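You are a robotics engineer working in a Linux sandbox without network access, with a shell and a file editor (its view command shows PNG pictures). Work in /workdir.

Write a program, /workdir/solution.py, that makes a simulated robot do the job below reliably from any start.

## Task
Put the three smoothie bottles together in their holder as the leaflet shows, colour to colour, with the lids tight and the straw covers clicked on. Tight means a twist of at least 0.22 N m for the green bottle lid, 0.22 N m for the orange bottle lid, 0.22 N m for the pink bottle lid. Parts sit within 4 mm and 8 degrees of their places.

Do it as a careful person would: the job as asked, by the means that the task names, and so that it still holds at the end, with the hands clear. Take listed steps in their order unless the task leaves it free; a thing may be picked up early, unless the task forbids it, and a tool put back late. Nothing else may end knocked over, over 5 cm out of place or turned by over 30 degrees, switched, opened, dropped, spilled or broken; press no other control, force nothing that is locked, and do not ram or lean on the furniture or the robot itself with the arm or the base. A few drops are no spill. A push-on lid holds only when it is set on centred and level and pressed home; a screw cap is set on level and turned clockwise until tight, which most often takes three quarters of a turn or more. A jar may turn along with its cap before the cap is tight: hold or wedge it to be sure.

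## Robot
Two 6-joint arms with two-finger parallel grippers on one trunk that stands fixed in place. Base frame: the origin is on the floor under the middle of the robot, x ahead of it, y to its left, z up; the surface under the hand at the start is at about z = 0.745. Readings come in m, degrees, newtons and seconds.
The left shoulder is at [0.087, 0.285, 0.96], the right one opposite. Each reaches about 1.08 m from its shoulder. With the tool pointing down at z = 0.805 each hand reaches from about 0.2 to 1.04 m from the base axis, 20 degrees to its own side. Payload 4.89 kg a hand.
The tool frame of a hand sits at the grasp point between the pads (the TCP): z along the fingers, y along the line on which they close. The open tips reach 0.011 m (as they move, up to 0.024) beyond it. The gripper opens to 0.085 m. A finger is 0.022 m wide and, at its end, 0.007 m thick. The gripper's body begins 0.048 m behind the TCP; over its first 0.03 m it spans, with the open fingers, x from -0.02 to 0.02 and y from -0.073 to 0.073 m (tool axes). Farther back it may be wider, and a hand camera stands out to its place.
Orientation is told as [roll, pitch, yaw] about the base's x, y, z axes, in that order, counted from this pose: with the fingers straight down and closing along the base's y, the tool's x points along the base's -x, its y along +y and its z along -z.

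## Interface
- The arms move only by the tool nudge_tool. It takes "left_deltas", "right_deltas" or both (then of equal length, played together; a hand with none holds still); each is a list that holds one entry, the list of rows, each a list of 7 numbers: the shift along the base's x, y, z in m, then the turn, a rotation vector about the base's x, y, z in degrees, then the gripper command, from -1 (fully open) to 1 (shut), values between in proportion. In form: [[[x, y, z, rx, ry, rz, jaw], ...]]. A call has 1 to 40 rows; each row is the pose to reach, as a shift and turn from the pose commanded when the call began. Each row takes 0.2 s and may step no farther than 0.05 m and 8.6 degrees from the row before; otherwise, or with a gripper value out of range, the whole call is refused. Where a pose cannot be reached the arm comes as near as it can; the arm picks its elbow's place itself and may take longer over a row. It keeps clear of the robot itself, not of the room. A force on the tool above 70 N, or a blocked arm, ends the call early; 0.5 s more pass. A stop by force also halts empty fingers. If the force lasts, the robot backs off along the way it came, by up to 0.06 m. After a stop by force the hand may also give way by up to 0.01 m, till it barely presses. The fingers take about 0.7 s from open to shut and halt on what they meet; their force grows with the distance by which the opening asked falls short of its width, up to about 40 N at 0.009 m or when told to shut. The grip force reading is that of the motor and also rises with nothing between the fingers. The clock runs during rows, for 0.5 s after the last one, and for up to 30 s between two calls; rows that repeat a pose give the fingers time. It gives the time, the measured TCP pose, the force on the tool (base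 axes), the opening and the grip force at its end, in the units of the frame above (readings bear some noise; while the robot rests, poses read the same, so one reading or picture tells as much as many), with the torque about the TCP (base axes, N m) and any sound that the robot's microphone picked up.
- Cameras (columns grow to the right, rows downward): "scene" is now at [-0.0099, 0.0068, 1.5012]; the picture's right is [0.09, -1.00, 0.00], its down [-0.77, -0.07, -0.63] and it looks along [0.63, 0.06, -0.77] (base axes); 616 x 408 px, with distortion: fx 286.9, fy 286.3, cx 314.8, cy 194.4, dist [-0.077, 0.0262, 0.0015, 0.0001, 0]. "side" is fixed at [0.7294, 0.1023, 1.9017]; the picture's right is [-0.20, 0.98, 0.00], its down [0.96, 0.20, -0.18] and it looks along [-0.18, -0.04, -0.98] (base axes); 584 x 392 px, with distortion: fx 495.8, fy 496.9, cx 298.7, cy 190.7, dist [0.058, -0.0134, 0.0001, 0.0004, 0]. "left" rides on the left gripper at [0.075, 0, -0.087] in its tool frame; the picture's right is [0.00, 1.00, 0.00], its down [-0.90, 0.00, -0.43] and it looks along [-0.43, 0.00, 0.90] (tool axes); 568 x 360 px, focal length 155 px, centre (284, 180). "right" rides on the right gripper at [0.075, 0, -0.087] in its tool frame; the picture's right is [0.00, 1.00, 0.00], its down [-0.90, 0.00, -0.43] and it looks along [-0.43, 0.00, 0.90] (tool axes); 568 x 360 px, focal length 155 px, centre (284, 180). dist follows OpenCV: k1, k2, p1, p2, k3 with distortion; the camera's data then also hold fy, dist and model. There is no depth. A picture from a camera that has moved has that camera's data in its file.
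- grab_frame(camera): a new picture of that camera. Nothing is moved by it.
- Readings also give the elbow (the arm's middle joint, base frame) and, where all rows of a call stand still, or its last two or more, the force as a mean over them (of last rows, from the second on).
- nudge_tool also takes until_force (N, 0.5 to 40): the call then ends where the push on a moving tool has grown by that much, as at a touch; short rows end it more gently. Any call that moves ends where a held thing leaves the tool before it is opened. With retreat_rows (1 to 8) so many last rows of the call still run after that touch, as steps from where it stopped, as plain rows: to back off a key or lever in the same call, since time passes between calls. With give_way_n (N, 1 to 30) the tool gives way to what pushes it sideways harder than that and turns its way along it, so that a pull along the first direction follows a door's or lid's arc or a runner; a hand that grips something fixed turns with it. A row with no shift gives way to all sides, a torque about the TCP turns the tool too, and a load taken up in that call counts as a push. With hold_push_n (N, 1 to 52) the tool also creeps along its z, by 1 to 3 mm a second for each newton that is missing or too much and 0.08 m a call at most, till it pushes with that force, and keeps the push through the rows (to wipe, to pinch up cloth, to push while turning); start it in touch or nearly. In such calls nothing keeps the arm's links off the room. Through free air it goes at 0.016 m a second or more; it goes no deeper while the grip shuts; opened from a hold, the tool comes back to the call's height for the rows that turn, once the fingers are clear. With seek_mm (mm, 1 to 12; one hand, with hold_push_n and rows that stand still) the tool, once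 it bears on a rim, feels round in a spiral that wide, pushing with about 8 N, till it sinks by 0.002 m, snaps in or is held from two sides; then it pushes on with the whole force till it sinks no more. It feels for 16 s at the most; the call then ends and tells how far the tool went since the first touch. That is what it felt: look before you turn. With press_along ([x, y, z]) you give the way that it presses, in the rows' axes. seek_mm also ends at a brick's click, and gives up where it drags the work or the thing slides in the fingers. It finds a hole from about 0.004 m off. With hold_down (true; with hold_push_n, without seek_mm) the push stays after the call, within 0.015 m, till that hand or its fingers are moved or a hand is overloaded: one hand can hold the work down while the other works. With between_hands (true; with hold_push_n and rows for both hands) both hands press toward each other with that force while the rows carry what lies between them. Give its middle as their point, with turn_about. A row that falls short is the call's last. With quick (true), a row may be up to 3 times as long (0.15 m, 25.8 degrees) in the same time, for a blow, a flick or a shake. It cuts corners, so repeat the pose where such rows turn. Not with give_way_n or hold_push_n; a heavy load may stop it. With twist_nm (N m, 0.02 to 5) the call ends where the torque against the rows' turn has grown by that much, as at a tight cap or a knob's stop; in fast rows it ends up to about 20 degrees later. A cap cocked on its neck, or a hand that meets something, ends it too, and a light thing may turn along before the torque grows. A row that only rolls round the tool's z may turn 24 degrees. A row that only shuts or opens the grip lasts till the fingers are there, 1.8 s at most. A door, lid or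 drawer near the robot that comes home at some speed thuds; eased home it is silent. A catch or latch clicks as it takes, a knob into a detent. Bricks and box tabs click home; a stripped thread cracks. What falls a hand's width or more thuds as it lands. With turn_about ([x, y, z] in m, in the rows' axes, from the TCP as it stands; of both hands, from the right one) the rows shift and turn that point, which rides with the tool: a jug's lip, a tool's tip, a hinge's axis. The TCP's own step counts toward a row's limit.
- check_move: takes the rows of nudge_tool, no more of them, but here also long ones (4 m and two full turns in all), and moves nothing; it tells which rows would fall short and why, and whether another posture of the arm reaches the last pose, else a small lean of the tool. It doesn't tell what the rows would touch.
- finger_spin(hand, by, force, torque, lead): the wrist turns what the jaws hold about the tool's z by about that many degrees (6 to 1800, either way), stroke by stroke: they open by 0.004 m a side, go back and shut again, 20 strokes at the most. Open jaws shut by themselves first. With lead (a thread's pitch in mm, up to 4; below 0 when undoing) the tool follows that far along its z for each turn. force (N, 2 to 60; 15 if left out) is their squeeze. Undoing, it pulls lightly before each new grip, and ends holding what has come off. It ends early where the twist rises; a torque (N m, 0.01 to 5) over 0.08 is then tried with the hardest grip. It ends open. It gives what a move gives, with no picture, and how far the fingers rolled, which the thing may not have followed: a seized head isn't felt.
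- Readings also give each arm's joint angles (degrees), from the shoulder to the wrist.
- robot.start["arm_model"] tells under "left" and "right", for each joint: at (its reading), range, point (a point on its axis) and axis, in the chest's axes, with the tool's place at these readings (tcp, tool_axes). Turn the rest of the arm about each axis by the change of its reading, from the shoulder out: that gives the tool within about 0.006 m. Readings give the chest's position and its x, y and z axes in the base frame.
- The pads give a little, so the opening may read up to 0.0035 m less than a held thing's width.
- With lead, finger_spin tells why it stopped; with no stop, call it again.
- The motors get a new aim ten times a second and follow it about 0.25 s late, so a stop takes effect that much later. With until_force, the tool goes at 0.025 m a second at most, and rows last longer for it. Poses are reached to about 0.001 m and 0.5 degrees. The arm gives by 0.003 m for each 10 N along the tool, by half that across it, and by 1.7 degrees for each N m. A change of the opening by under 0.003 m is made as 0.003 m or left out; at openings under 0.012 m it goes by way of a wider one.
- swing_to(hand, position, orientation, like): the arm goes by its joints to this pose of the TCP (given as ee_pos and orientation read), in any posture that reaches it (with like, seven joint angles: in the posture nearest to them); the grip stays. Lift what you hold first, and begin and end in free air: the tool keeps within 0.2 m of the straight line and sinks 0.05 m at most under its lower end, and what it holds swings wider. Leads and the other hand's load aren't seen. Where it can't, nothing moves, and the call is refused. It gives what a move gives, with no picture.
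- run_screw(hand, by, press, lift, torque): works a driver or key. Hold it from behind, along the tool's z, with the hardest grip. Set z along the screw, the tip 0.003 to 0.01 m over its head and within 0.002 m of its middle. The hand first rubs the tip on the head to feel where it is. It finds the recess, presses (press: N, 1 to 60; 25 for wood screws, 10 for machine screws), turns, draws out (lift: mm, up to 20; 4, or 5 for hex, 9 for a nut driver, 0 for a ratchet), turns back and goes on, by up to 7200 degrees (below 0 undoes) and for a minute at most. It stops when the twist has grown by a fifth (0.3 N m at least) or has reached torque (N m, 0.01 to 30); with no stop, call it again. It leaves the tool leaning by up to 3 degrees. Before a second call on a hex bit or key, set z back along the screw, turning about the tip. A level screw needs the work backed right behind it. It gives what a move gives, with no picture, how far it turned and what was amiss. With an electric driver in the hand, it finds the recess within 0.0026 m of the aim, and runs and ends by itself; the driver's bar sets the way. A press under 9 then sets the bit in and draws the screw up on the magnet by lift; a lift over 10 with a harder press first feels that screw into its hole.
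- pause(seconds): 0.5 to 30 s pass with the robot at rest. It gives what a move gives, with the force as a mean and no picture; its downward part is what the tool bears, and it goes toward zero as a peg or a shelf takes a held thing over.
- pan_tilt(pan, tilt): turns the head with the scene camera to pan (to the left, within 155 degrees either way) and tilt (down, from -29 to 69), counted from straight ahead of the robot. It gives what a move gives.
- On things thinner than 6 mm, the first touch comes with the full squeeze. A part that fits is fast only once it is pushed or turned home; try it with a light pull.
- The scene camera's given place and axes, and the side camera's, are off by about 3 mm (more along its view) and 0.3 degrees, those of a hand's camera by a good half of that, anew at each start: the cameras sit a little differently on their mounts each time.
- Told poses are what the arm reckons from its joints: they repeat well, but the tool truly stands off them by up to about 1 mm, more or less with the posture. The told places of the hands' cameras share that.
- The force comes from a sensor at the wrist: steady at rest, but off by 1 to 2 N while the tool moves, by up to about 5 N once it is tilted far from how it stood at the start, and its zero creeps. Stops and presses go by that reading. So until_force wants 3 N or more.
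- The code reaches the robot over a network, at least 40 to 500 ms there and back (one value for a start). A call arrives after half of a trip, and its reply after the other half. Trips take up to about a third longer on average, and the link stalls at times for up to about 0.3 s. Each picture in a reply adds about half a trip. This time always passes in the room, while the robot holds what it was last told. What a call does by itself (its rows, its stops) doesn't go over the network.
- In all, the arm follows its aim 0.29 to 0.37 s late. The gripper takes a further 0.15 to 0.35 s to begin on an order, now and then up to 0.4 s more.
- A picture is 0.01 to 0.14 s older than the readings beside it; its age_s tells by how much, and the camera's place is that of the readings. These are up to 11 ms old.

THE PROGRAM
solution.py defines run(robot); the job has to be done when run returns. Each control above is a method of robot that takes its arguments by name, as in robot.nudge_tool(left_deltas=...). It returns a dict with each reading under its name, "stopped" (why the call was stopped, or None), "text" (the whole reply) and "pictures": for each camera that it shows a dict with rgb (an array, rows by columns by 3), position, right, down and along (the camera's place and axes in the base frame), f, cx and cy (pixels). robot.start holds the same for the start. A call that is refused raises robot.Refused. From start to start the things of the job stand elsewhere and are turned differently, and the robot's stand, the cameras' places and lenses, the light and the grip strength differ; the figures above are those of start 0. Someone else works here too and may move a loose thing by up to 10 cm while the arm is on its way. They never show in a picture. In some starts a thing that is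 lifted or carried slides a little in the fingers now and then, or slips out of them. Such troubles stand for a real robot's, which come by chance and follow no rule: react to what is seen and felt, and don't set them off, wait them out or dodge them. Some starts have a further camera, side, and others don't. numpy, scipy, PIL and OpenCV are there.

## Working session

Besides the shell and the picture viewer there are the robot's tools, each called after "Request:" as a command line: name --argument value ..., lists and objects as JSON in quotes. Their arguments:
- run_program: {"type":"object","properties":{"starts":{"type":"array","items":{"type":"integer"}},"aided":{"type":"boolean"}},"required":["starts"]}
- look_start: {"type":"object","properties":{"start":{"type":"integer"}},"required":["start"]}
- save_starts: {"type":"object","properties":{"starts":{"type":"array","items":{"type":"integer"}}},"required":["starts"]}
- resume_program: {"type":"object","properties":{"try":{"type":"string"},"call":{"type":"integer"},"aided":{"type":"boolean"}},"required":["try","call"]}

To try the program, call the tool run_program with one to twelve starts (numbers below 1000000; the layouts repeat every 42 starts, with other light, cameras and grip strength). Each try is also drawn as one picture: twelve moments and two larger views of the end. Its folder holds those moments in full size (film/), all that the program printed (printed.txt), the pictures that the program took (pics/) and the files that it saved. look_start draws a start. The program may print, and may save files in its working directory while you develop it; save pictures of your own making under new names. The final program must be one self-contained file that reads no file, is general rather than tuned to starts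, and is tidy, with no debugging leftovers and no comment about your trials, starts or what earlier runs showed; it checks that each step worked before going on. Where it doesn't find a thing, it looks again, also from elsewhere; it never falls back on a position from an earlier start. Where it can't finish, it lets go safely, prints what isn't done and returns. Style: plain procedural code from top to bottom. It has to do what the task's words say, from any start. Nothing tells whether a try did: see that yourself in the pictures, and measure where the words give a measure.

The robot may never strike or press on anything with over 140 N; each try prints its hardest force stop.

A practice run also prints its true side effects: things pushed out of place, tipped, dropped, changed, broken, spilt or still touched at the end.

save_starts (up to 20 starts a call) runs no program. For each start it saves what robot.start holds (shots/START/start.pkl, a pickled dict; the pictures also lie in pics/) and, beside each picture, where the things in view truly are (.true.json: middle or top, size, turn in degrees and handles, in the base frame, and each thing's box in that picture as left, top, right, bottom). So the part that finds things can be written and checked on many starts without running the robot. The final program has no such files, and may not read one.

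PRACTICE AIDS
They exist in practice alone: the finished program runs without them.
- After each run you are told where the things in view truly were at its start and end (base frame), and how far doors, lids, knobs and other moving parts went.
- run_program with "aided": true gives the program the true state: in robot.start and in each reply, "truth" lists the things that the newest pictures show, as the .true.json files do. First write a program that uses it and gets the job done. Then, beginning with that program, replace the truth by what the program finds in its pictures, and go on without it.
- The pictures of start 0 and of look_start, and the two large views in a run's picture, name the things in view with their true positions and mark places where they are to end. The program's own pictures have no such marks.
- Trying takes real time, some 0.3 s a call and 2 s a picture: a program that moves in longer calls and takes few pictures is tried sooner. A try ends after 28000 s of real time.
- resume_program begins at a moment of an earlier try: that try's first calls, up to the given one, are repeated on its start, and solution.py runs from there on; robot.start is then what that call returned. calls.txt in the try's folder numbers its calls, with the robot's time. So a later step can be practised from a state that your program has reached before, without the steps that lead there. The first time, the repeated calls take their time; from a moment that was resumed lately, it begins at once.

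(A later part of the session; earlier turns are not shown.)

Request:
run_program --starts '[100,101,102,103,104,105,106,107,108,109,110,111]'

```text
start 100: the program ran to its end; ended at 1493 s after 782 calls; force stops 0; side effects: none; picture: runs/022_start100/film.png
truly, at the start (base frame, m): green smoothie bottle middle [0.562, 0.163, 0.819], turned -144.0 degrees; strainer insert middle [0.645, 0.376, 0.772], turned 4.0 degrees; steel straw middle [0.606, 0.075, 0.841], turned -90.0 degrees; orange smoothie bottle middle [0.556, 0.278, 0.819], turned -80.0 degrees; strainer insert middle [0.556, 0.424, 0.76], turned -112.0 degrees; steel straw middle [0.606, 0.02, 0.841], turned -90.0 degrees; pink smoothie bottle middle [0.437, 0.477, 0.772], turned -176.0 degrees; strainer insert middle [0.482, 0.301, 0.772], turned -110.0 degrees; steel straw middle [0.606, -0.035, 0.841], turned -90.0 degrees; green bottle lid middle [0.527, -0.334, 0.775], turned -3.0 degrees; green straw cover middle [0.599, -0.38, 0.763], turned -121.0 degrees; orange bottle lid middle [0.332, -0.11, 0.771], turned 120.0 degrees; orange straw cover middle [0.548, -0.13, 0.771], turned -74.0 degrees; pink bottle lid middle [0.442, -0.208, 0.775], turned 76.0 degrees; pink straw cover middle [0.651, -0.205, 0.77], turned 50.0 degrees; bottle leaflet middle [0.812, 0.114, 0.878], turned -91.0 degrees
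truly, at the end (base frame, m): green smoothie bottle middle [0.463, 0.106, 0.824], turned -4.0 degrees; strainer insert middle [0.462, 0.021, 0.879], turned 120.0 degrees; steel straw middle [0.463, 0.105, 0.85], turned 30.0 degrees; orange smoothie bottle middle [0.463, 0.021, 0.824], turned -5.0 degrees; strainer insert middle [0.462, -0.064, 0.879], turned 12.0 degrees; steel straw middle [0.462, 0.022, 0.85], turned 28.0 degrees; pink smoothie bottle middle [0.462, -0.064, 0.824], turned 87.0 degrees; strainer insert middle [0.464, 0.106, 0.879], turned -8.0 degrees; steel straw middle [0.462, -0.063, 0.85], turned 149.0 degrees; green bottle lid middle [0.463, 0.106, 0.893], turned -67.0 degrees; green straw cover middle [0.463, 0.106, 0.921], turned 179.0 degrees; orange bottle lid middle [0.463, 0.021, 0.893], turned -147.0 degrees; orange straw cover middle [0.463, 0.021, 0.921], turned 88.0 degrees; pink bottle lid middle [0.462, -0.064, 0.893], turned 147.0 degrees; pink straw cover middle [0.462, -0.064, 0.921], turned 129.0 degrees
Setback at 996 s: the right arm was stopped on its way.
Setback at 1165 s: the right arm was stopped on its way.
Setback at 1314 s: the left arm was stopped on its way.
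fitted 15 setbacks 3  cpu 88

start 101: the program ran to its end; ended at 1263 s after 677 calls; force stops 0; side effects: none; picture: runs/022_start101/film.png
truly, at the start (base frame, m): green smoothie bottle middle [0.513, 0.17, 0.819], turned 98.0 degrees; strainer insert middle [0.462, 0.398, 0.772], turned -142.0 degrees; steel straw middle [0.556, 0.075, 0.841], turned -90.0 degrees; orange smoothie bottle middle [0.405, 0.306, 0.819], turned 67.0 degrees; strainer insert middle [0.554, 0.277, 0.772], turned 13.0 degrees; steel straw middle [0.556, 0.02, 0.841], turned -90.0 degrees; pink smoothie bottle middle [0.716, 0.264, 0.772], turned -107.0 degrees; strainer insert middle [0.278, 0.361, 0.766], turned -33.0 degrees; steel straw middle [0.556, -0.035, 0.841], turned -90.0 degrees; green bottle lid middle [0.571, -0.352, 0.775], turned 73.0 degrees; green straw cover middle [0.4, -0.348, 0.77], turned 36.0 degrees; orange bottle lid middle [0.298, -0.111, 0.775], turned 98.0 degrees; orange straw cover middle [0.315, -0.033, 0.77], turned 12.0 degrees; pink bottle lid middle [0.461, -0.215, 0.775], turned -90.0 degrees; pink straw cover middle [0.65, -0.25, 0.759], turned -56.0 degrees; bottle holder middle [0.411, 0.02, 0.784], turned -90.0 degrees
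truly, at the end (base frame, m): green smoothie bottle middle [0.412, 0.105, 0.824], turned -95.0 degrees; strainer insert middle [0.41, -0.065, 0.879], turned -25.0 degrees; steel straw middle [0.412, 0.105, 0.85], turned 30.0 degrees; orange smoothie bottle middle [0.411, 0.02, 0.824], turned 86.0 degrees; strainer insert middle [0.411, 0.105, 0.879], turned 137.0 degrees; steel straw middle [0.41, 0.019, 0.85], turned 31.0 degrees; pink smoothie bottle middle [0.409, -0.065, 0.824], turned -6.0 degrees; strainer insert middle [0.41, 0.019, 0.879], turned -153.0 degrees; steel straw middle [0.41, -0.064, 0.85], turned 149.0 degrees; green bottle lid middle [0.412, 0.105, 0.893], turned 179.0 degrees; green straw cover middle [0.412, 0.105, 0.921], turned -126.0 degrees; orange bottle lid middle [0.411, 0.02, 0.893], turned 85.0 degrees; orange straw cover middle [0.411, 0.02, 0.921], turned -154.0 degrees; pink bottle lid middle [0.409, -0.065, 0.893], turned -176.0 degrees; pink straw cover middle [0.409, -0.065, 0.921], turned 67.0 degrees; green towel middle [0.711, -0.518, 0.766], its own corners [[0.752, -0.606, 0.746], [0.676, -0.605, 0.749], [0.621, -0.576, 0.748], [0.749, -0.442, 0.747]], 21% lying open
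Setback at 491 s: the lid has slid in the fingers.
Setback at 621 s: the lid has slid in the fingers.
fitted 15 setbacks 2  cpu 81

start 102: the program ran to its end; ended at 1333 s after 728 calls; force stops 0; side effects: none; picture: runs/022_start102/film.png
truly, at the start (base frame, m): green smoothie bottle middle [0.501, 0.158, 0.819], turned 89.0 degrees; strainer insert middle [0.429, 0.352, 0.772], turned -137.0 degrees; steel straw middle [0.556, 0.075, 0.841], turned -90.0 degrees; orange smoothie bottle middle [0.481, 0.255, 0.819], turned -97.0 degrees; strainer insert middle [0.336, 0.436, 0.764], turned 10.0 degrees; steel straw middle [0.556, 0.02, 0.841], turned -90.0 degrees; pink smoothie bottle middle [0.328, 0.29, 0.819], turned 169.0 degrees; strainer insert middle [0.511, 0.431, 0.76], turned 9.0 degrees; steel straw middle [0.556, -0.035, 0.841], turned -90.0 degrees; green bottle lid middle [0.371, -0.341, 0.775], turned -68.0 degrees; green straw cover middle [0.253, -0.326, 0.758], turned 47.0 degrees; orange bottle lid middle [0.274, -0.206, 0.769], turned 139.0 degrees; orange straw cover middle [0.563, 0.117, 0.77], turned -80.0 degrees; pink bottle lid middle [0.431, -0.192, 0.775], turned 162.0 degrees; pink straw cover middle [0.586, -0.188, 0.771], turned 25.0 degrees; bottle leaflet middle [0.778, 0.063, 0.878], turned -103.0 degrees
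truly, at the end (base frame, m): green smoothie bottle middle [0.415, 0.106, 0.824], turned -96.0 degrees; strainer insert middle [0.415, 0.106, 0.879], turned -16.0 degrees; steel straw middle [0.416, 0.106, 0.85], turned 28.0 degrees; orange smoothie bottle middle [0.413, 0.021, 0.824], turned -94.0 degrees; strainer insert middle [0.413, 0.021, 0.879], turned -37.0 degrees; steel straw middle [0.413, 0.022, 0.85], turned 29.0 degrees; pink smoothie bottle middle [0.41, -0.064, 0.824], turned 84.0 degrees; strainer insert middle [0.41, -0.064, 0.879], turned 114.0 degrees; steel straw middle [0.411, -0.063, 0.85], turned 28.0 degrees; green bottle lid middle [0.415, 0.106, 0.893], turned -142.0 degrees; green straw cover middle [0.415, 0.106, 0.921], turned 30.0 degrees; orange bottle lid middle [0.413, 0.021, 0.893], turned 49.0 degrees; orange straw cover middle [0.413, 0.021, 0.921], turned 85.0 degrees; pink bottle lid middle [0.41, -0.064, 0.893], turned 50.0 degrees; pink straw cover middle [0.41, -0.064, 0.921], turned 89.0 degrees; green towel middle [0.711, -0.518, 0.766], its own corners [[0.751, -0.607, 0.746], [0.676, -0.605, 0.749], [0.621, -0.576, 0.748], [0.749, -0.442, 0.747]], 21% lying open
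Setback at 1068 s: the cover has slid in the fingers.
Setback at 1176 s: the right arm was stopped on its way.
fitted 15 setbacks 2  cpu 84

start 103: the program ran to its end; ended at 1282 s after 676 calls; force stops 0; side effects: none; picture: runs/022_start103/film.png
truly, at the start (base frame, m): green smoothie bottle middle [0.74, 0.163, 0.819], turned 105.0 degrees; strainer insert middle [0.522, 0.343, 0.772], turned 94.0 degrees; steel straw middle [0.706, 0.075, 0.841], turned -90.0 degrees; orange smoothie bottle middle [0.538, 0.26, 0.819], turned 168.0 degrees; strainer insert middle [0.678, 0.37, 0.772], turned -84.0 degrees; steel straw middle [0.706, 0.02, 0.841], turned -90.0 degrees; pink smoothie bottle middle [0.842, 0.448, 0.772], turned -75.0 degrees; strainer insert middle [0.584, 0.434, 0.76], turned 5.0 degrees; steel straw middle [0.706, -0.035, 0.841], turned -90.0 degrees; green bottle lid middle [0.517, -0.266, 0.775], turned 146.0 degrees; green straw cover middle [0.748, -0.342, 0.77], turned 89.0 degrees; orange bottle lid middle [0.427, -0.052, 0.77], turned -47.0 degrees; orange straw cover middle [0.655, -0.102, 0.771], turned -140.0 degrees; pink bottle lid middle [0.611, -0.215, 0.775], turned -90.0 degrees; pink straw cover middle [0.673, -0.206, 0.771], turned -54.0 degrees; bottle holder middle [0.561, 0.02, 0.784], turned -90.0 degrees
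truly, at the end (base frame, m): green smoothie bottle middle [0.566, 0.107, 0.824], turned -95.0 degrees; strainer insert middle [0.566, 0.107, 0.879], turned -143.0 degrees; steel straw middle [0.566, 0.107, 0.85], turned 29.0 degrees; orange smoothie bottle middle [0.565, 0.022, 0.824], turned 175.0 degrees; strainer insert middle [0.564, 0.023, 0.879], turned 35.0 degrees; steel straw middle [0.565, 0.023, 0.85], turned 29.0 degrees; pink smoothie bottle middle [0.564, -0.063, 0.824], turned -5.0 degrees; strainer insert middle [0.564, -0.062, 0.879], turned 117.0 degrees; steel straw middle [0.563, -0.063, 0.85], turned 146.0 degrees; green bottle lid middle [0.566, 0.107, 0.893], turned 70.0 degrees; green straw cover middle [0.566, 0.107, 0.921], turned 159.0 degrees; orange bottle lid middle [0.565, 0.022, 0.893], turned 51.0 degrees; orange straw cover middle [0.565, 0.022, 0.921], turned -147.0 degrees; pink bottle lid middle [0.564, -0.063, 0.893], turned -27.0 degrees; pink straw cover middle [0.564, -0.063, 0.921], turned 136.0 degrees
Setback at 1130 s: the cover has slid in the fingers.
fitted 15 setbacks 1  cpu 87

start 104: the program ran to its end; ended at 1321 s after 664 calls; force stops 0; side effects: none; picture: runs/022_start104/film.png
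truly, at the start (base frame, m): green smoothie bottle middle [0.373, 0.175, 0.819], turned -91.0 degrees; strainer insert middle [0.504, 0.431, 0.764], turned 39.0 degrees; steel straw middle [0.606, 0.075, 0.841], turned -90.0 degrees; orange smoothie bottle middle [0.577, 0.301, 0.819], turned 99.0 degrees; strainer insert middle [0.348, 0.386, 0.772], turned -102.0 degrees; steel straw middle [0.606, 0.02, 0.841], turned -90.0 degrees; pink smoothie bottle middle [0.749, 0.358, 0.772], turned 86.0 degrees; strainer insert middle [0.428, 0.346, 0.772], turned -26.0 degrees; steel straw middle [0.606, -0.035, 0.841], turned -90.0 degrees; green bottle lid middle [0.35, -0.313, 0.775], turned 135.0 degrees; green straw cover middle [0.492, -0.237, 0.77], turned 147.0 degrees; orange bottle lid middle [0.354, -0.198, 0.775], turned 0.0 degrees; orange straw cover middle [0.37, -0.132, 0.77], turned 69.0 degrees; pink bottle lid middle [0.335, -0.069, 0.772], turned 151.0 degrees; pink straw cover middle [0.749, -0.189, 0.759], turned 34.0 degrees; bottle holder middle [0.461, 0.02, 0.784], turned -90.0 degrees
truly, at the end (base frame, m): green smoothie bottle middle [0.465, 0.105, 0.824], turned 84.0 degrees; strainer insert middle [0.458, -0.065, 0.879], turned -11.0 degrees; steel straw middle [0.465, 0.105, 0.85], turned 28.0 degrees; orange smoothie bottle middle [0.462, 0.02, 0.824], turned 84.0 degrees; strainer insert middle [0.462, 0.02, 0.879], turned 10.0 degrees; steel straw middle [0.462, 0.02, 0.85], turned 29.0 degrees; pink smoothie bottle middle [0.459, -0.065, 0.824], turned -95.0 degrees; strainer insert middle [0.465, 0.105, 0.879], turned 92.0 degrees; steel straw middle [0.459, -0.064, 0.85], turned 147.0 degrees; green bottle lid middle [0.465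, 0.105, 0.893], turned 62.0 degrees; green straw cover middle [0.465, 0.105, 0.921], turned -73.0 degrees; orange bottle lid middle [0.462, 0.02, 0.893], turned 64.0 degrees; orange straw cover middle [0.462, 0.02, 0.921], turned 3.0 degrees; pink bottle lid middle [0.459, -0.065, 0.893], turned 71.0 degrees; pink straw cover middle [0.459, -0.065, 0.921], turned -178.0 degrees
Setback at 202 s: the bottle has moved.
Setback at 219 s: the bottle is not where it was.
fitted 15 setbacks 2  cpu 90

start 105: the program ran to its end; ended at 1299 s after 710 calls; force stops 0; side effects: none; picture: runs/022_start105/film.png
truly, at the start (base frame, m): green smoothie bottle middle [0.647, 0.084, 0.819], turned 90.0 degrees; strainer insert middle [0.496, 0.195, 0.772], turned -90.0 degrees; steel straw middle [0.656, 0.025, 0.841], turned -90.0 degrees; orange smoothie bottle middle [0.603, 0.217, 0.819], turned 68.0 degrees; strainer insert middle [0.423, 0.194, 0.772], turned 64.0 degrees; steel straw middle [0.656, -0.03, 0.841], turned -90.0 degrees; pink smoothie bottle middle [0.658, 0.348, 0.819], turned -146.0 degrees; strainer insert middle [0.439, 0.38, 0.764], turned -1.0 degrees; steel straw middle [0.656, -0.085, 0.841], turned -90.0 degrees; green bottle lid middle [0.588, -0.346, 0.775], turned -62.0 degrees; green straw cover middle [0.491, -0.376, 0.771], turned 149.0 degrees; orange bottle lid middle [0.403, -0.233, 0.775], turned -131.0 degrees; orange straw cover middle [0.591, -0.069, 0.771], turned 172.0 degrees; pink bottle lid middle [0.559, -0.247, 0.775], turned 31.0 degrees; pink straw cover middle [0.707, -0.237, 0.77], turned -26.0 degrees; bottle holder middle [0.511, -0.03, 0.784], turned -90.0 degrees
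truly, at the end (base frame, m): green smoothie bottle middle [0.516, 0.058, 0.824], turned 84.0 degrees; strainer insert middle [0.517, 0.058, 0.879], turned 143.0 degrees; steel straw middle [0.517, 0.058, 0.85], turned 28.0 degrees; orange smoothie bottle middle [0.514, -0.026, 0.824], turned 84.0 degrees; strainer insert middle [0.514, -0.026, 0.879], turned 178.0 degrees; steel straw middle [0.514, -0.026, 0.85], turned 132.0 degrees; pink smoothie bottle middle [0.512, -0.111, 0.824], turned -4.0 degrees; strainer insert middle [0.512, -0.112, 0.879], turned -65.0 degrees; steel straw middle [0.513, -0.112, 0.85], turned 146.0 degrees; green bottle lid middle [0.516, 0.058, 0.893], turned -123.0 degrees; green straw cover middle [0.516, 0.058, 0.921], turned 147.0 degrees; orange bottle lid middle [0.514, -0.026, 0.893], turned -67.0 degrees; orange straw cover middle [0.514, -0.026, 0.921], turned -83.0 degrees; pink bottle lid middle [0.512, -0.111, 0.893], turned 103.0 degrees; pink straw cover middle [0.512, -0.111, 0.921], turned -29.0 degrees
Setback at 148 s: the bottle has slipped.
Setback at 1071 s: the right arm was stopped on its way.
Setback at 1131 s: the cover has moved.
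Setback at 1227 s: the cover is not where it was.
fitted 15 setbacks 4  cpu 89

start 106: the program ran to its end; ended at 1337 s after 717 calls; force stops 0; side effects: none; picture: runs/022_start106/film.png
truly, at the start (base frame, m): green smoothie bottle middle [0.504, 0.066, 0.819], turned -174.0 degrees; strainer insert middle [0.41, 0.476, 0.765], turned 2.0 degrees; steel straw middle [0.556, 0.125, 0.841], turned -90.0 degrees; orange smoothie bottle middle [0.537, 0.482, 0.807], turned 106.0 degrees; strainer insert middle [0.359, 0.442, 0.772], turned -46.0 degrees; steel straw middle [0.556, 0.07, 0.841], turned -90.0 degrees; pink smoothie bottle middle [0.461, 0.351, 0.819], turned 17.0 degrees; strainer insert middle [0.379, 0.356, 0.772], turned -38.0 degrees; steel straw middle [0.556, 0.015, 0.841], turned -90.0 degrees; green bottle lid middle [0.374, -0.267, 0.775], turned 85.0 degrees; green straw cover middle [0.46, -0.171, 0.771], turned 104.0 degrees; orange bottle lid middle [0.374, -0.154, 0.775], turned 115.0 degrees; orange straw cover middle [0.49, 0.173, 0.771], turned -82.0 degrees; pink bottle lid middle [0.276, 0.007, 0.77], turned -89.0 degrees; pink straw cover middle [0.659, -0.147, 0.758], turned 39.0 degrees; bottle leaflet middle [0.761, 0.081, 0.878], turned -92.0 degrees
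truly, at the end (base frame, m): green smoothie bottle middle [0.415, 0.157, 0.824], turned -5.0 degrees; strainer insert middle [0.411, -0.014, 0.879], turned -98.0 degrees; steel straw middle [0.415, 0.158, 0.85], turned 149.0 degrees; orange smoothie bottle middle [0.413, 0.072, 0.824], turned 85.0 degrees; strainer insert middle [0.413, 0.072, 0.879], turned 68.0 degrees; steel straw middle [0.413, 0.072, 0.85], turned 29.0 degrees; pink smoothie bottle middle [0.411, -0.013, 0.824], turned 175.0 degrees; strainer insert middle [0.415, 0.157, 0.879], turned -164.0 degrees; steel straw middle [0.411, -0.014, 0.85], turned 27.0 degrees; green bottle lid middle [0.415, 0.157, 0.893], turned -163.0 degrees; green straw cover middle [0.415, 0.157, 0.921], turned 156.0 degrees; orange bottle lid middle [0.413, 0.072, 0.893], turned 16.0 degrees; orange straw cover middle [0.413, 0.072, 0.921], turned 151.0 degrees; pink bottle lid middle [0.411, -0.013, 0.893], turned 122.0 degrees; pink straw cover middle [0.411, -0.013, 0.921], turned -134.0 degrees; green towel middle [0.711, -0.468, 0.766], its own corners [[0.751, -0.557, 0.746], [0.676, -0.555, 0.749], [0.621, -0.526, 0.748], [0.749, -0.392, 0.747]], 21% lying open
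Setback at 297 s: the strainer has moved.
Setback at 309 s: the strainer is not where it was.
Setback at 511 s: the lid has slid in the fingers.
fitted 15 setbacks 3  cpu 89

start 107: the program ran to its end; ended at 1408 s after 688 calls; force stops 0; side effects: none; picture: runs/022_start107/film.png
truly, at the start (base frame, m): green smoothie bottle middle [0.617, 0.216, 0.819], turned 51.0 degrees; strainer insert middle [0.46, 0.297, 0.772], turned -168.0 degrees; steel straw middle [0.656, 0.125, 0.841], turned -90.0 degrees; orange smoothie bottle middle [0.665, 0.486, 0.807], turned -174.0 degrees; strainer insert middle [0.644, 0.395, 0.772], turned -61.0 degrees; steel straw middle [0.656, 0.07, 0.841], turned -90.0 degrees; pink smoothie bottle middle [0.793, 0.404, 0.772], turned 104.0 degrees; strainer insert middle [0.559, 0.369, 0.772], turned 126.0 degrees; steel straw middle [0.656, 0.015, 0.841], turned -90.0 degrees; green bottle lid middle [0.531, -0.277, 0.775], turned -128.0 degrees; green straw cover middle [0.443, -0.233, 0.771], turned -167.0 degrees; orange bottle lid middle [0.38, -0.205, 0.77], turned 172.0 degrees; orange straw cover middle [0.588, -0.002, 0.771], turned -66.0 degrees; pink bottle lid middle [0.561, -0.165, 0.775], turned -90.0 degrees; pink straw cover middle [0.67, -0.094, 0.771], turned 44.0 degrees; bottle holder middle [0.511, 0.07, 0.784], turned -90.0 degrees
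truly, at the end (base frame, m): green smoothie bottle middle [0.514, 0.157, 0.824], turned 175.0 degrees; strainer insert middle [0.514, 0.157, 0.879], turned -52.0 degrees; steel straw middle [0.515, 0.157, 0.85], turned 150.0 degrees; orange smoothie bottle middle [0.513, 0.072, 0.824], turned 175.0 degrees; strainer insert middle [0.513, -0.013, 0.879], turned 61.0 degrees; steel straw middle [0.514, 0.073, 0.85], turned 30.0 degrees; pink smoothie bottle middle [0.512, -0.013, 0.824], turned 176.0 degrees; strainer insert middle [0.513, 0.072, 0.879], turned -114.0 degrees; steel straw middle [0.513, -0.013, 0.85], turned 29.0 degrees; green bottle lid middle [0.514, 0.157, 0.893], turned 162.0 degrees; green straw cover middle [0.514, 0.157, 0.921], turned 180.0 degrees; orange bottle lid middle [0.513, 0.072, 0.893], turned -140.0 degrees; orange straw cover middle [0.513, 0.072, 0.921], turned 53.0 degrees; pink bottle lid middle [0.512, -0.013, 0.893], turned -35.0 degrees; pink straw cover middle [0.512, -0.013, 0.921], turned -88.0 degrees
Setback at 1330 s: the cover has slid in the fingers.
fitted 15 setbacks 1  cpu 85

start 108: the program ran to its end; ended at 1621 s after 696 calls; force stops 0; side effects: none; picture: runs/022_start108/film.png
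truly, at the start (base frame, m): green smoothie bottle middle [0.42, 0.041, 0.819], turned 54.0 degrees; strainer insert middle [0.733, 0.188, 0.765], turned -77.0 degrees; steel straw middle [0.656, -0.025, 0.841], turned -90.0 degrees; orange smoothie bottle middle [0.587, 0.206, 0.819], turned 153.0 degrees; strainer insert middle [0.376, 0.175, 0.76], turned -4.0 degrees; steel straw middle [0.656, -0.08, 0.841], turned -90.0 degrees; pink smoothie bottle middle [0.426, 0.396, 0.772], turned -3.0 degrees; strainer insert middle [0.493, 0.14, 0.772], turned 27.0 degrees; steel straw middle [0.656, -0.135, 0.841], turned -90.0 degrees; green bottle lid middle [0.455, -0.478, 0.77], turned -114.0 degrees; green straw cover middle [0.428, -0.367, 0.77], turned -131.0 degrees; orange bottle lid middle [0.385, -0.222, 0.772], turned 100.0 degrees; orange straw cover middle [0.631, 0.015, 0.77], turned -81.0 degrees; pink bottle lid middle [0.735, -0.405, 0.77], turned -39.0 degrees; pink straw cover middle [0.632, -0.298, 0.77], turned -45.0 degrees; bottle holder middle [0.511, -0.08, 0.784], turned -90.0 degrees
truly, at the end (base frame, m): green smoothie bottle middle [0.512, 0.006, 0.824], turned 175.0 degrees; strainer insert middle [0.508, -0.164, 0.879], turned -140.0 degrees; steel straw middle [0.512, 0.006, 0.85], turned 149.0 degrees; orange smoothie bottle middle [0.51, -0.079, 0.824], turned 175.0 degrees; strainer insert middle [0.51, -0.079, 0.879], turned 110.0 degrees; steel straw middle [0.51, -0.079, 0.85], turned 149.0 degrees; pink smoothie bottle middle [0.508, -0.164, 0.824], turned 175.0 degrees; strainer insert middle [0.511, 0.006, 0.879], turned 150.0 degrees; steel straw middle [0.508, -0.163, 0.85], turned 150.0 degrees; green bottle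 lid middle [0.512, 0.006, 0.893], turned -117.0 degrees; green straw cover middle [0.512, 0.006, 0.921], turned -156.0 degrees; orange bottle lid middle [0.51, -0.079, 0.893], turned -28.0 degrees; orange straw cover middle [0.51, -0.079, 0.921], turned 33.0 degrees; pink bottle lid middle [0.508, -0.164, 0.893], turned -158.0 degrees; pink straw cover middle [0.508, -0.164, 0.921], turned -43.0 degrees
fitted 15 setbacks 0  cpu 109

start 109: the program ran to its end; ended at 1269 s after 657 calls; force stops 0; side effects: none; picture: runs/022_start109/film.png
truly, at the start (base frame, m): green smoothie bottle middle [0.71, 0.194, 0.819], turned 61.0 degrees; strainer insert middle [0.453, 0.348, 0.772], turned 132.0 degrees; steel straw middle [0.706, 0.125, 0.841], turned -90.0 degrees; orange smoothie bottle middle [0.461, 0.54, 0.772], turned -168.0 degrees; strainer insert middle [0.57, 0.475, 0.76], turned -78.0 degrees; steel straw middle [0.706, 0.07, 0.841], turned -90.0 degrees; pink smoothie bottle middle [0.628, 0.542, 0.772], turned 9.0 degrees; strainer insert middle [0.62, 0.294, 0.772], turned -166.0 degrees; steel straw middle [0.706, 0.015, 0.841], turned -90.0 degrees; green bottle lid middle [0.477, -0.201, 0.775], turned 43.0 degrees; green straw cover middle [0.576, -0.349, 0.758], turned -124.0 degrees; orange bottle lid middle [0.633, -0.162, 0.775], turned 20.0 degrees; orange straw cover middle [0.643, 0.169, 0.77], turned 5.0 degrees; pink bottle lid middle [0.435, -0.08, 0.772], turned -58.0 degrees; pink straw cover middle [0.711, -0.123, 0.77], turned -40.0 degrees; bottle holder middle [0.561, 0.07, 0.784], turned -90.0 degrees
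truly, at the end (base frame, m): green smoothie bottle middle [0.563, 0.156, 0.824], turned -4.0 degrees; strainer insert middle [0.564, 0.071, 0.879], turned -110.0 degrees; steel straw middle [0.564, 0.156, 0.85], turned 30.0 degrees; orange smoothie bottle middle [0.563, 0.071, 0.824], turned 86.0 degrees; strainer insert middle [0.564, -0.015, 0.879], turned 40.0 degrees; steel straw middle [0.564, 0.072, 0.85], turned 152.0 degrees; pink smoothie bottle middle [0.563, -0.014, 0.824], turned 85.0 degrees; strainer insert middle [0.563, 0.156, 0.879], turned -41.0 degrees; steel straw middle [0.563, -0.014, 0.85], turned 29.0 degrees; green bottle lid middle [0.563, 0.156, 0.893], turned -27.0 degrees; green straw cover middle [0.563, 0.156, 0.921], turned -126.0 degrees; orange bottle lid middle [0.563, 0.071, 0.893], turned 86.0 degrees; orange straw cover middle [0.563, 0.071, 0.921], turned 57.0 degrees; pink bottle lid middle [0.563, -0.014, 0.893], turned -176.0 degrees; pink straw cover middle [0.563, -0.014, 0.921], turned 158.0 degrees
Setback at 124 s: the bottle has slid in the fingers.
Setback at 1122 s: the cover has slid in the fingers.
fitted 15 setbacks 2  cpu 82

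start 110: the program ran to its end; ended at 1242 s after 657 calls; force stops 0; side effects: none; picture: runs/022_start110/film.png
truly, at the start (base frame, m): green smoothie bottle middle [0.632, 0.098, 0.819], turned -175.0 degrees; strainer insert middle [0.667, 0.383, 0.76], turned 116.0 degrees; steel straw middle [0.656, 0.025, 0.841], turned -90.0 degrees; orange smoothie bottle middle [0.64, 0.199, 0.819], turned -141.0 degrees; strainer insert middle [0.546, 0.387, 0.764], turned -3.0 degrees; steel straw middle [0.656, -0.03, 0.841], turned -90.0 degrees; pink smoothie bottle middle [0.452, 0.337, 0.819], turned -71.0 degrees; strainer insert middle [0.471, 0.254, 0.772], turned 141.0 degrees; steel straw middle [0.656, -0.085, 0.841], turned -90.0 degrees; green bottle lid middle [0.434, -0.42, 0.772], turned 175.0 degrees; green straw cover middle [0.498, -0.458, 0.759], turned -78.0 degrees; orange bottle lid middle [0.494, -0.267, 0.775], turned 84.0 degrees; orange straw cover middle [0.646, -0.132, 0.771], turned -94.0 degrees; pink bottle lid middle [0.379, -0.283, 0.77], turned -153.0 degrees; pink straw cover middle [0.673, -0.194, 0.771], turned -63.0 degrees; green towel middle [0.811, -0.568, 0.766], its own corners [[0.852, -0.656, 0.746], [0.776, -0.655, 0.749], [0.721, -0.626, 0.748], [0.849, -0.492, 0.747]], 21% lying open
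truly, at the end (base frame, m): green smoothie bottle middle [0.516, 0.055, 0.824], turned -97.0 degrees; strainer insert middle [0.509, -0.115, 0.879], turned -128.0 degrees; steel straw middle [0.516, 0.054, 0.85], turned 28.0 degrees; orange smoothie bottle middle [0.513, -0.031, 0.824], turned -96.0 degrees; strainer insert middle [0.514, -0.031, 0.879], turned -88.0 degrees; steel straw middle [0.512, -0.03, 0.85], turned 149.0 degrees; pink smoothie bottle middle [0.51, -0.115, 0.824], turned -96.0 degrees; strainer insert middle [0.516, 0.055, 0.879], turned -106.0 degrees; steel straw middle [0.509, -0.114, 0.85], turned 149.0 degrees; green bottle lid middle [0.516, 0.055, 0.893], turned -66.0 degrees; green straw cover middle [0.516, 0.055, 0.921], turned 1.0 degrees; orange bottle lid middle [0.513, -0.031, 0.893], turned 141.0 degrees; orange straw cover middle [0.513, -0.031, 0.921], turned -4.0 degrees; pink bottle lid middle [0.51, -0.115, 0.893], turned 120.0 degrees; pink straw cover middle [0.51, -0.115, 0.921], turned 119.0 degrees
Setback at 1091 s: the cover has slid in the fingers.
fitted 15 setbacks 1  cpu 89

start 111: the program ran to its end; ended at 1310 s after 713 calls; force stops 0; side effects: none; picture: runs/022_start111/film.png
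truly, at the start (base frame, m): green smoothie bottle middle [0.601, 0.037, 0.819], turned -89.0 degrees; strainer insert middle [0.696, 0.221, 0.764], turned 77.0 degrees; steel straw middle [0.606, -0.025, 0.841], turned -90.0 degrees; orange smoothie bottle middle [0.494, 0.165, 0.819], turned 17.0 degrees; strainer insert middle [0.633, 0.151, 0.772], turned 8.0 degrees; steel straw middle [0.606, -0.08, 0.841], turned -90.0 degrees; pink smoothie bottle middle [0.427, 0.295, 0.819], turned 172.0 degrees; strainer insert middle [0.554, 0.284, 0.772], turned -161.0 degrees; steel straw middle [0.606, -0.135, 0.841], turned -90.0 degrees; green bottle lid middle [0.554, -0.389, 0.775], turned 98.0 degrees; green straw cover middle [0.534, -0.486, 0.759], turned -67.0 degrees; orange bottle lid middle [0.33, -0.073, 0.77], turned -151.0 degrees; orange straw cover middle [0.655, -0.235, 0.77], turned 166.0 degrees; pink bottle lid middle [0.5, -0.296, 0.775], turned -46.0 degrees; pink straw cover middle [0.697, -0.371, 0.759], turned 41.0 degrees; bottle holder middle [0.461, -0.08, 0.784], turned -90.0 degrees
truly, at the end (base frame, m): green smoothie bottle middle [0.464, 0.006, 0.824], turned 174.0 degrees; strainer insert middle [0.459, -0.163, 0.879], turned 119.0 degrees; steel straw middle [0.464, 0.007, 0.85], turned 147.0 degrees; orange smoothie bottle middle [0.462, -0.079, 0.824], turned 84.0 degrees; strainer insert middle [0.464, 0.006, 0.879], turned 123.0 degrees; steel straw middle [0.462, -0.078, 0.85], turned 149.0 degrees; pink smoothie bottle middle [0.459, -0.164, 0.824], turned 177.0 degrees; strainer insert middle [0.462, -0.079, 0.879], turned -50.0 degrees; steel straw middle [0.459, -0.163, 0.85], turned 150.0 degrees; green bottle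 lid middle [0.464, 0.006, 0.893], turned 35.0 degrees; green straw cover middle [0.464, 0.006, 0.921], turned -87.0 degrees; orange bottle lid middle [0.462, -0.079, 0.893], turned 166.0 degrees; orange straw cover middle [0.462, -0.079, 0.921], turned 87.0 degrees; pink bottle lid middle [0.459, -0.164, 0.893], turned 28.0 degrees; pink straw cover middle [0.459, -0.164, 0.921], turned 139.0 degrees
Setback at 121 s: the bottle has slid in the fingers.
Setback at 1085 s: the cover has slid in the fingers.
Setback at 1124 s: the cover has slid in the fingers.
fitted 15 setbacks 3  cpu 77
```

View /workdir/runs/022_start105/film.png

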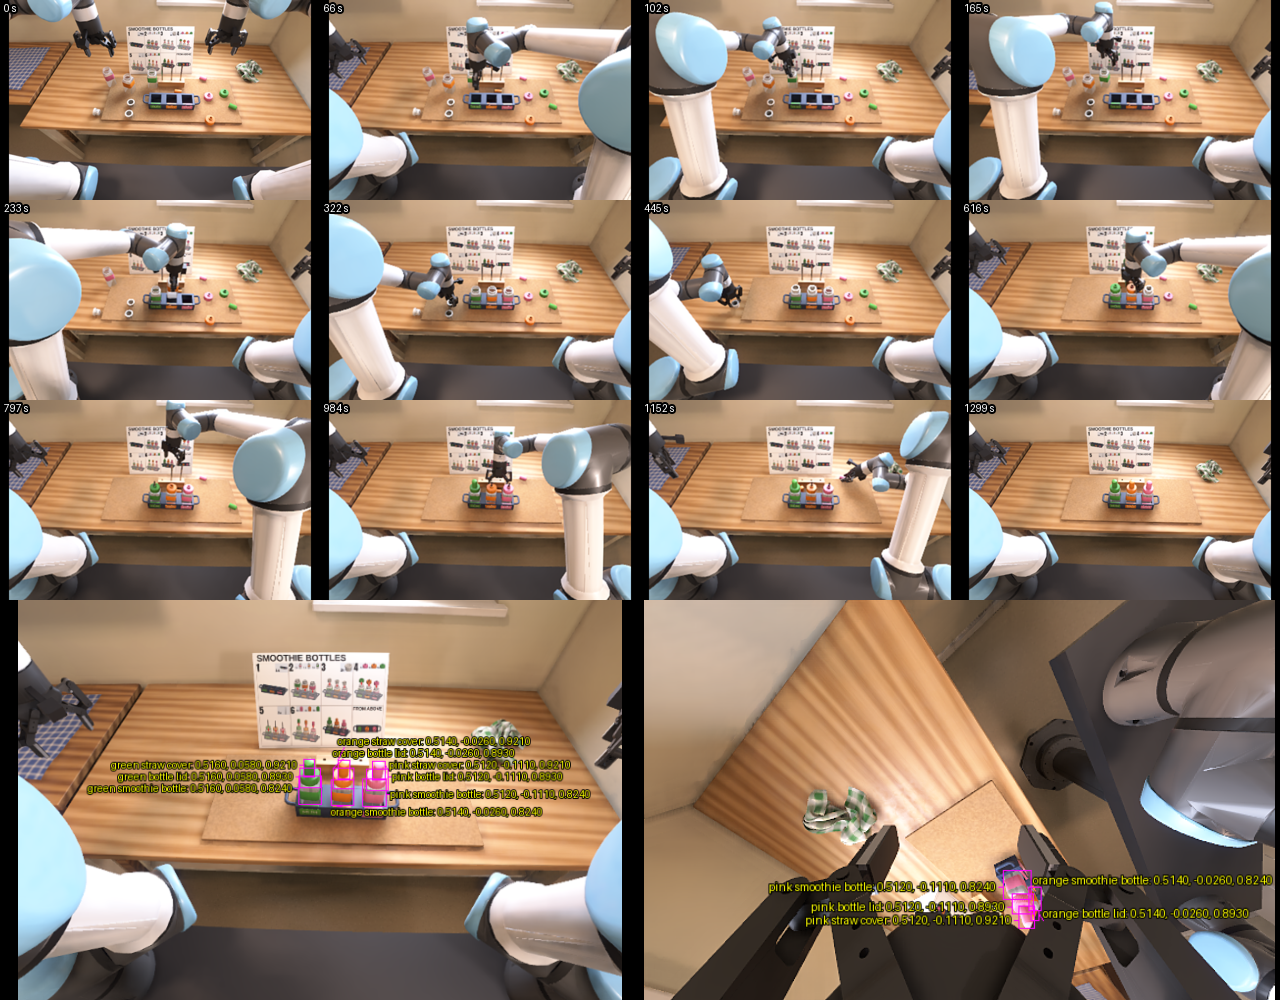

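```bash
cd /workdir; cp solution.py solution_022.py; cp -r src src_022; ls runs/022_start105 runs/022_start105/film | head -40; grep -h "SETBACK\|LOST" runs/022_*/log.txt | cut -c1-200
```

```text
runs/022_start105:
calls.txt
film
film.png
log.txt
pics
printed.txt
solution.py
states.pkl
views.pkl

runs/022_start105/film:
00_0s.png
01_66s.png
02_102s.png
03_165s.png
04_233s.png
05_322s.png
06_445s.png
07_616s.png
08_797s.png
09_984s.png
10_1152s.png
11_1299s.png
 519  995.7 SETBACK advance cover orange the right arm was stopped on its way | stopped in row 20 (right hand): the held thing left the tool; the commanded pose is now the measured one
 519  995.7 LOST cover [ 0.544 -0.229  0.821]
 605 1164.9 SETBACK advance cover orange the right arm was stopped on its way | stopped in row 20 (right hand): the held thing left the tool; the commanded pose is now the measured one
 605 1164.9 LOST cover [0.536 0.03  0.957]
 688 1314.5 SETBACK advance cover orange the left arm was stopped on its way | stopped in row 11 (left hand): the held thing left the tool; the commanded pose is now the measured one
 688 1314.5 LOST cover [ 0.566 -0.048  0.879]
 258  490.7 SETBACK advance lid green the lid has slid in the fingers | None
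 330  620.7 SETBACK advance lid orange the lid has slid in the fingers | None
 579 1068.4 SETBACK advance cover orange the cover has slid in the fingers | None
 638 1176.2 SETBACK advance cover pink the right arm was stopped on its way | stopped in row 23 (right hand): the held thing left the tool; the commanded pose is now the measured one
 638 1176.2 LOST cover [ 0.577 -0.181  0.804]
 595 1130.3 SETBACK advance cover orange the cover has slid in the fingers | None
  90  202.2 SETBACK advance bottle pink the bottle has moved | None
  99  218.8 SETBACK advance bottle pink the bottle is not where it was | None
  66  148.3 SETBACK advance bottle green the bottle has slipped | None
 585 1071.2 SETBACK advance cover orange the right arm was stopped on its way | stopped in row 20 (right hand): the held thing left the tool; the commanded pose is now the measured one
 585 1071.2 LOST cover [ 0.589 -0.016  0.957]
 621 1131.4 SETBACK advance cover orange the cover has moved | None
 674 1226.7 SETBACK advance cover orange the cover is not where it was | None
 150  297.0 SETBACK advance strainer green the strainer has moved | None
 158  309.1 SETBACK advance strainer green the strainer is not where it was | None
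 274  511.4 SETBACK advance lid green the lid has slid in the fingers | None
 649 1330.4 SETBACK advance cover pink the cover has slid in the fingers | None
  49  124.5 SETBACK advance bottle green the bottle has slid in the fingers | None
 579 1121.5 SETBACK advance cover orange the cover has slid in the fingers | None
 577 1091.0 SETBACK advance cover orange the cover has slid in the fingers | None
  51  121.2 SETBACK advance bottle green the bottle has slid in the fingers | None
 586 1084.8 SETBACK advance cover orange the cover has slid in the fingers | None
 608 1123.5 SETBACK advance cover orange the cover has slid in the fingers | None
```

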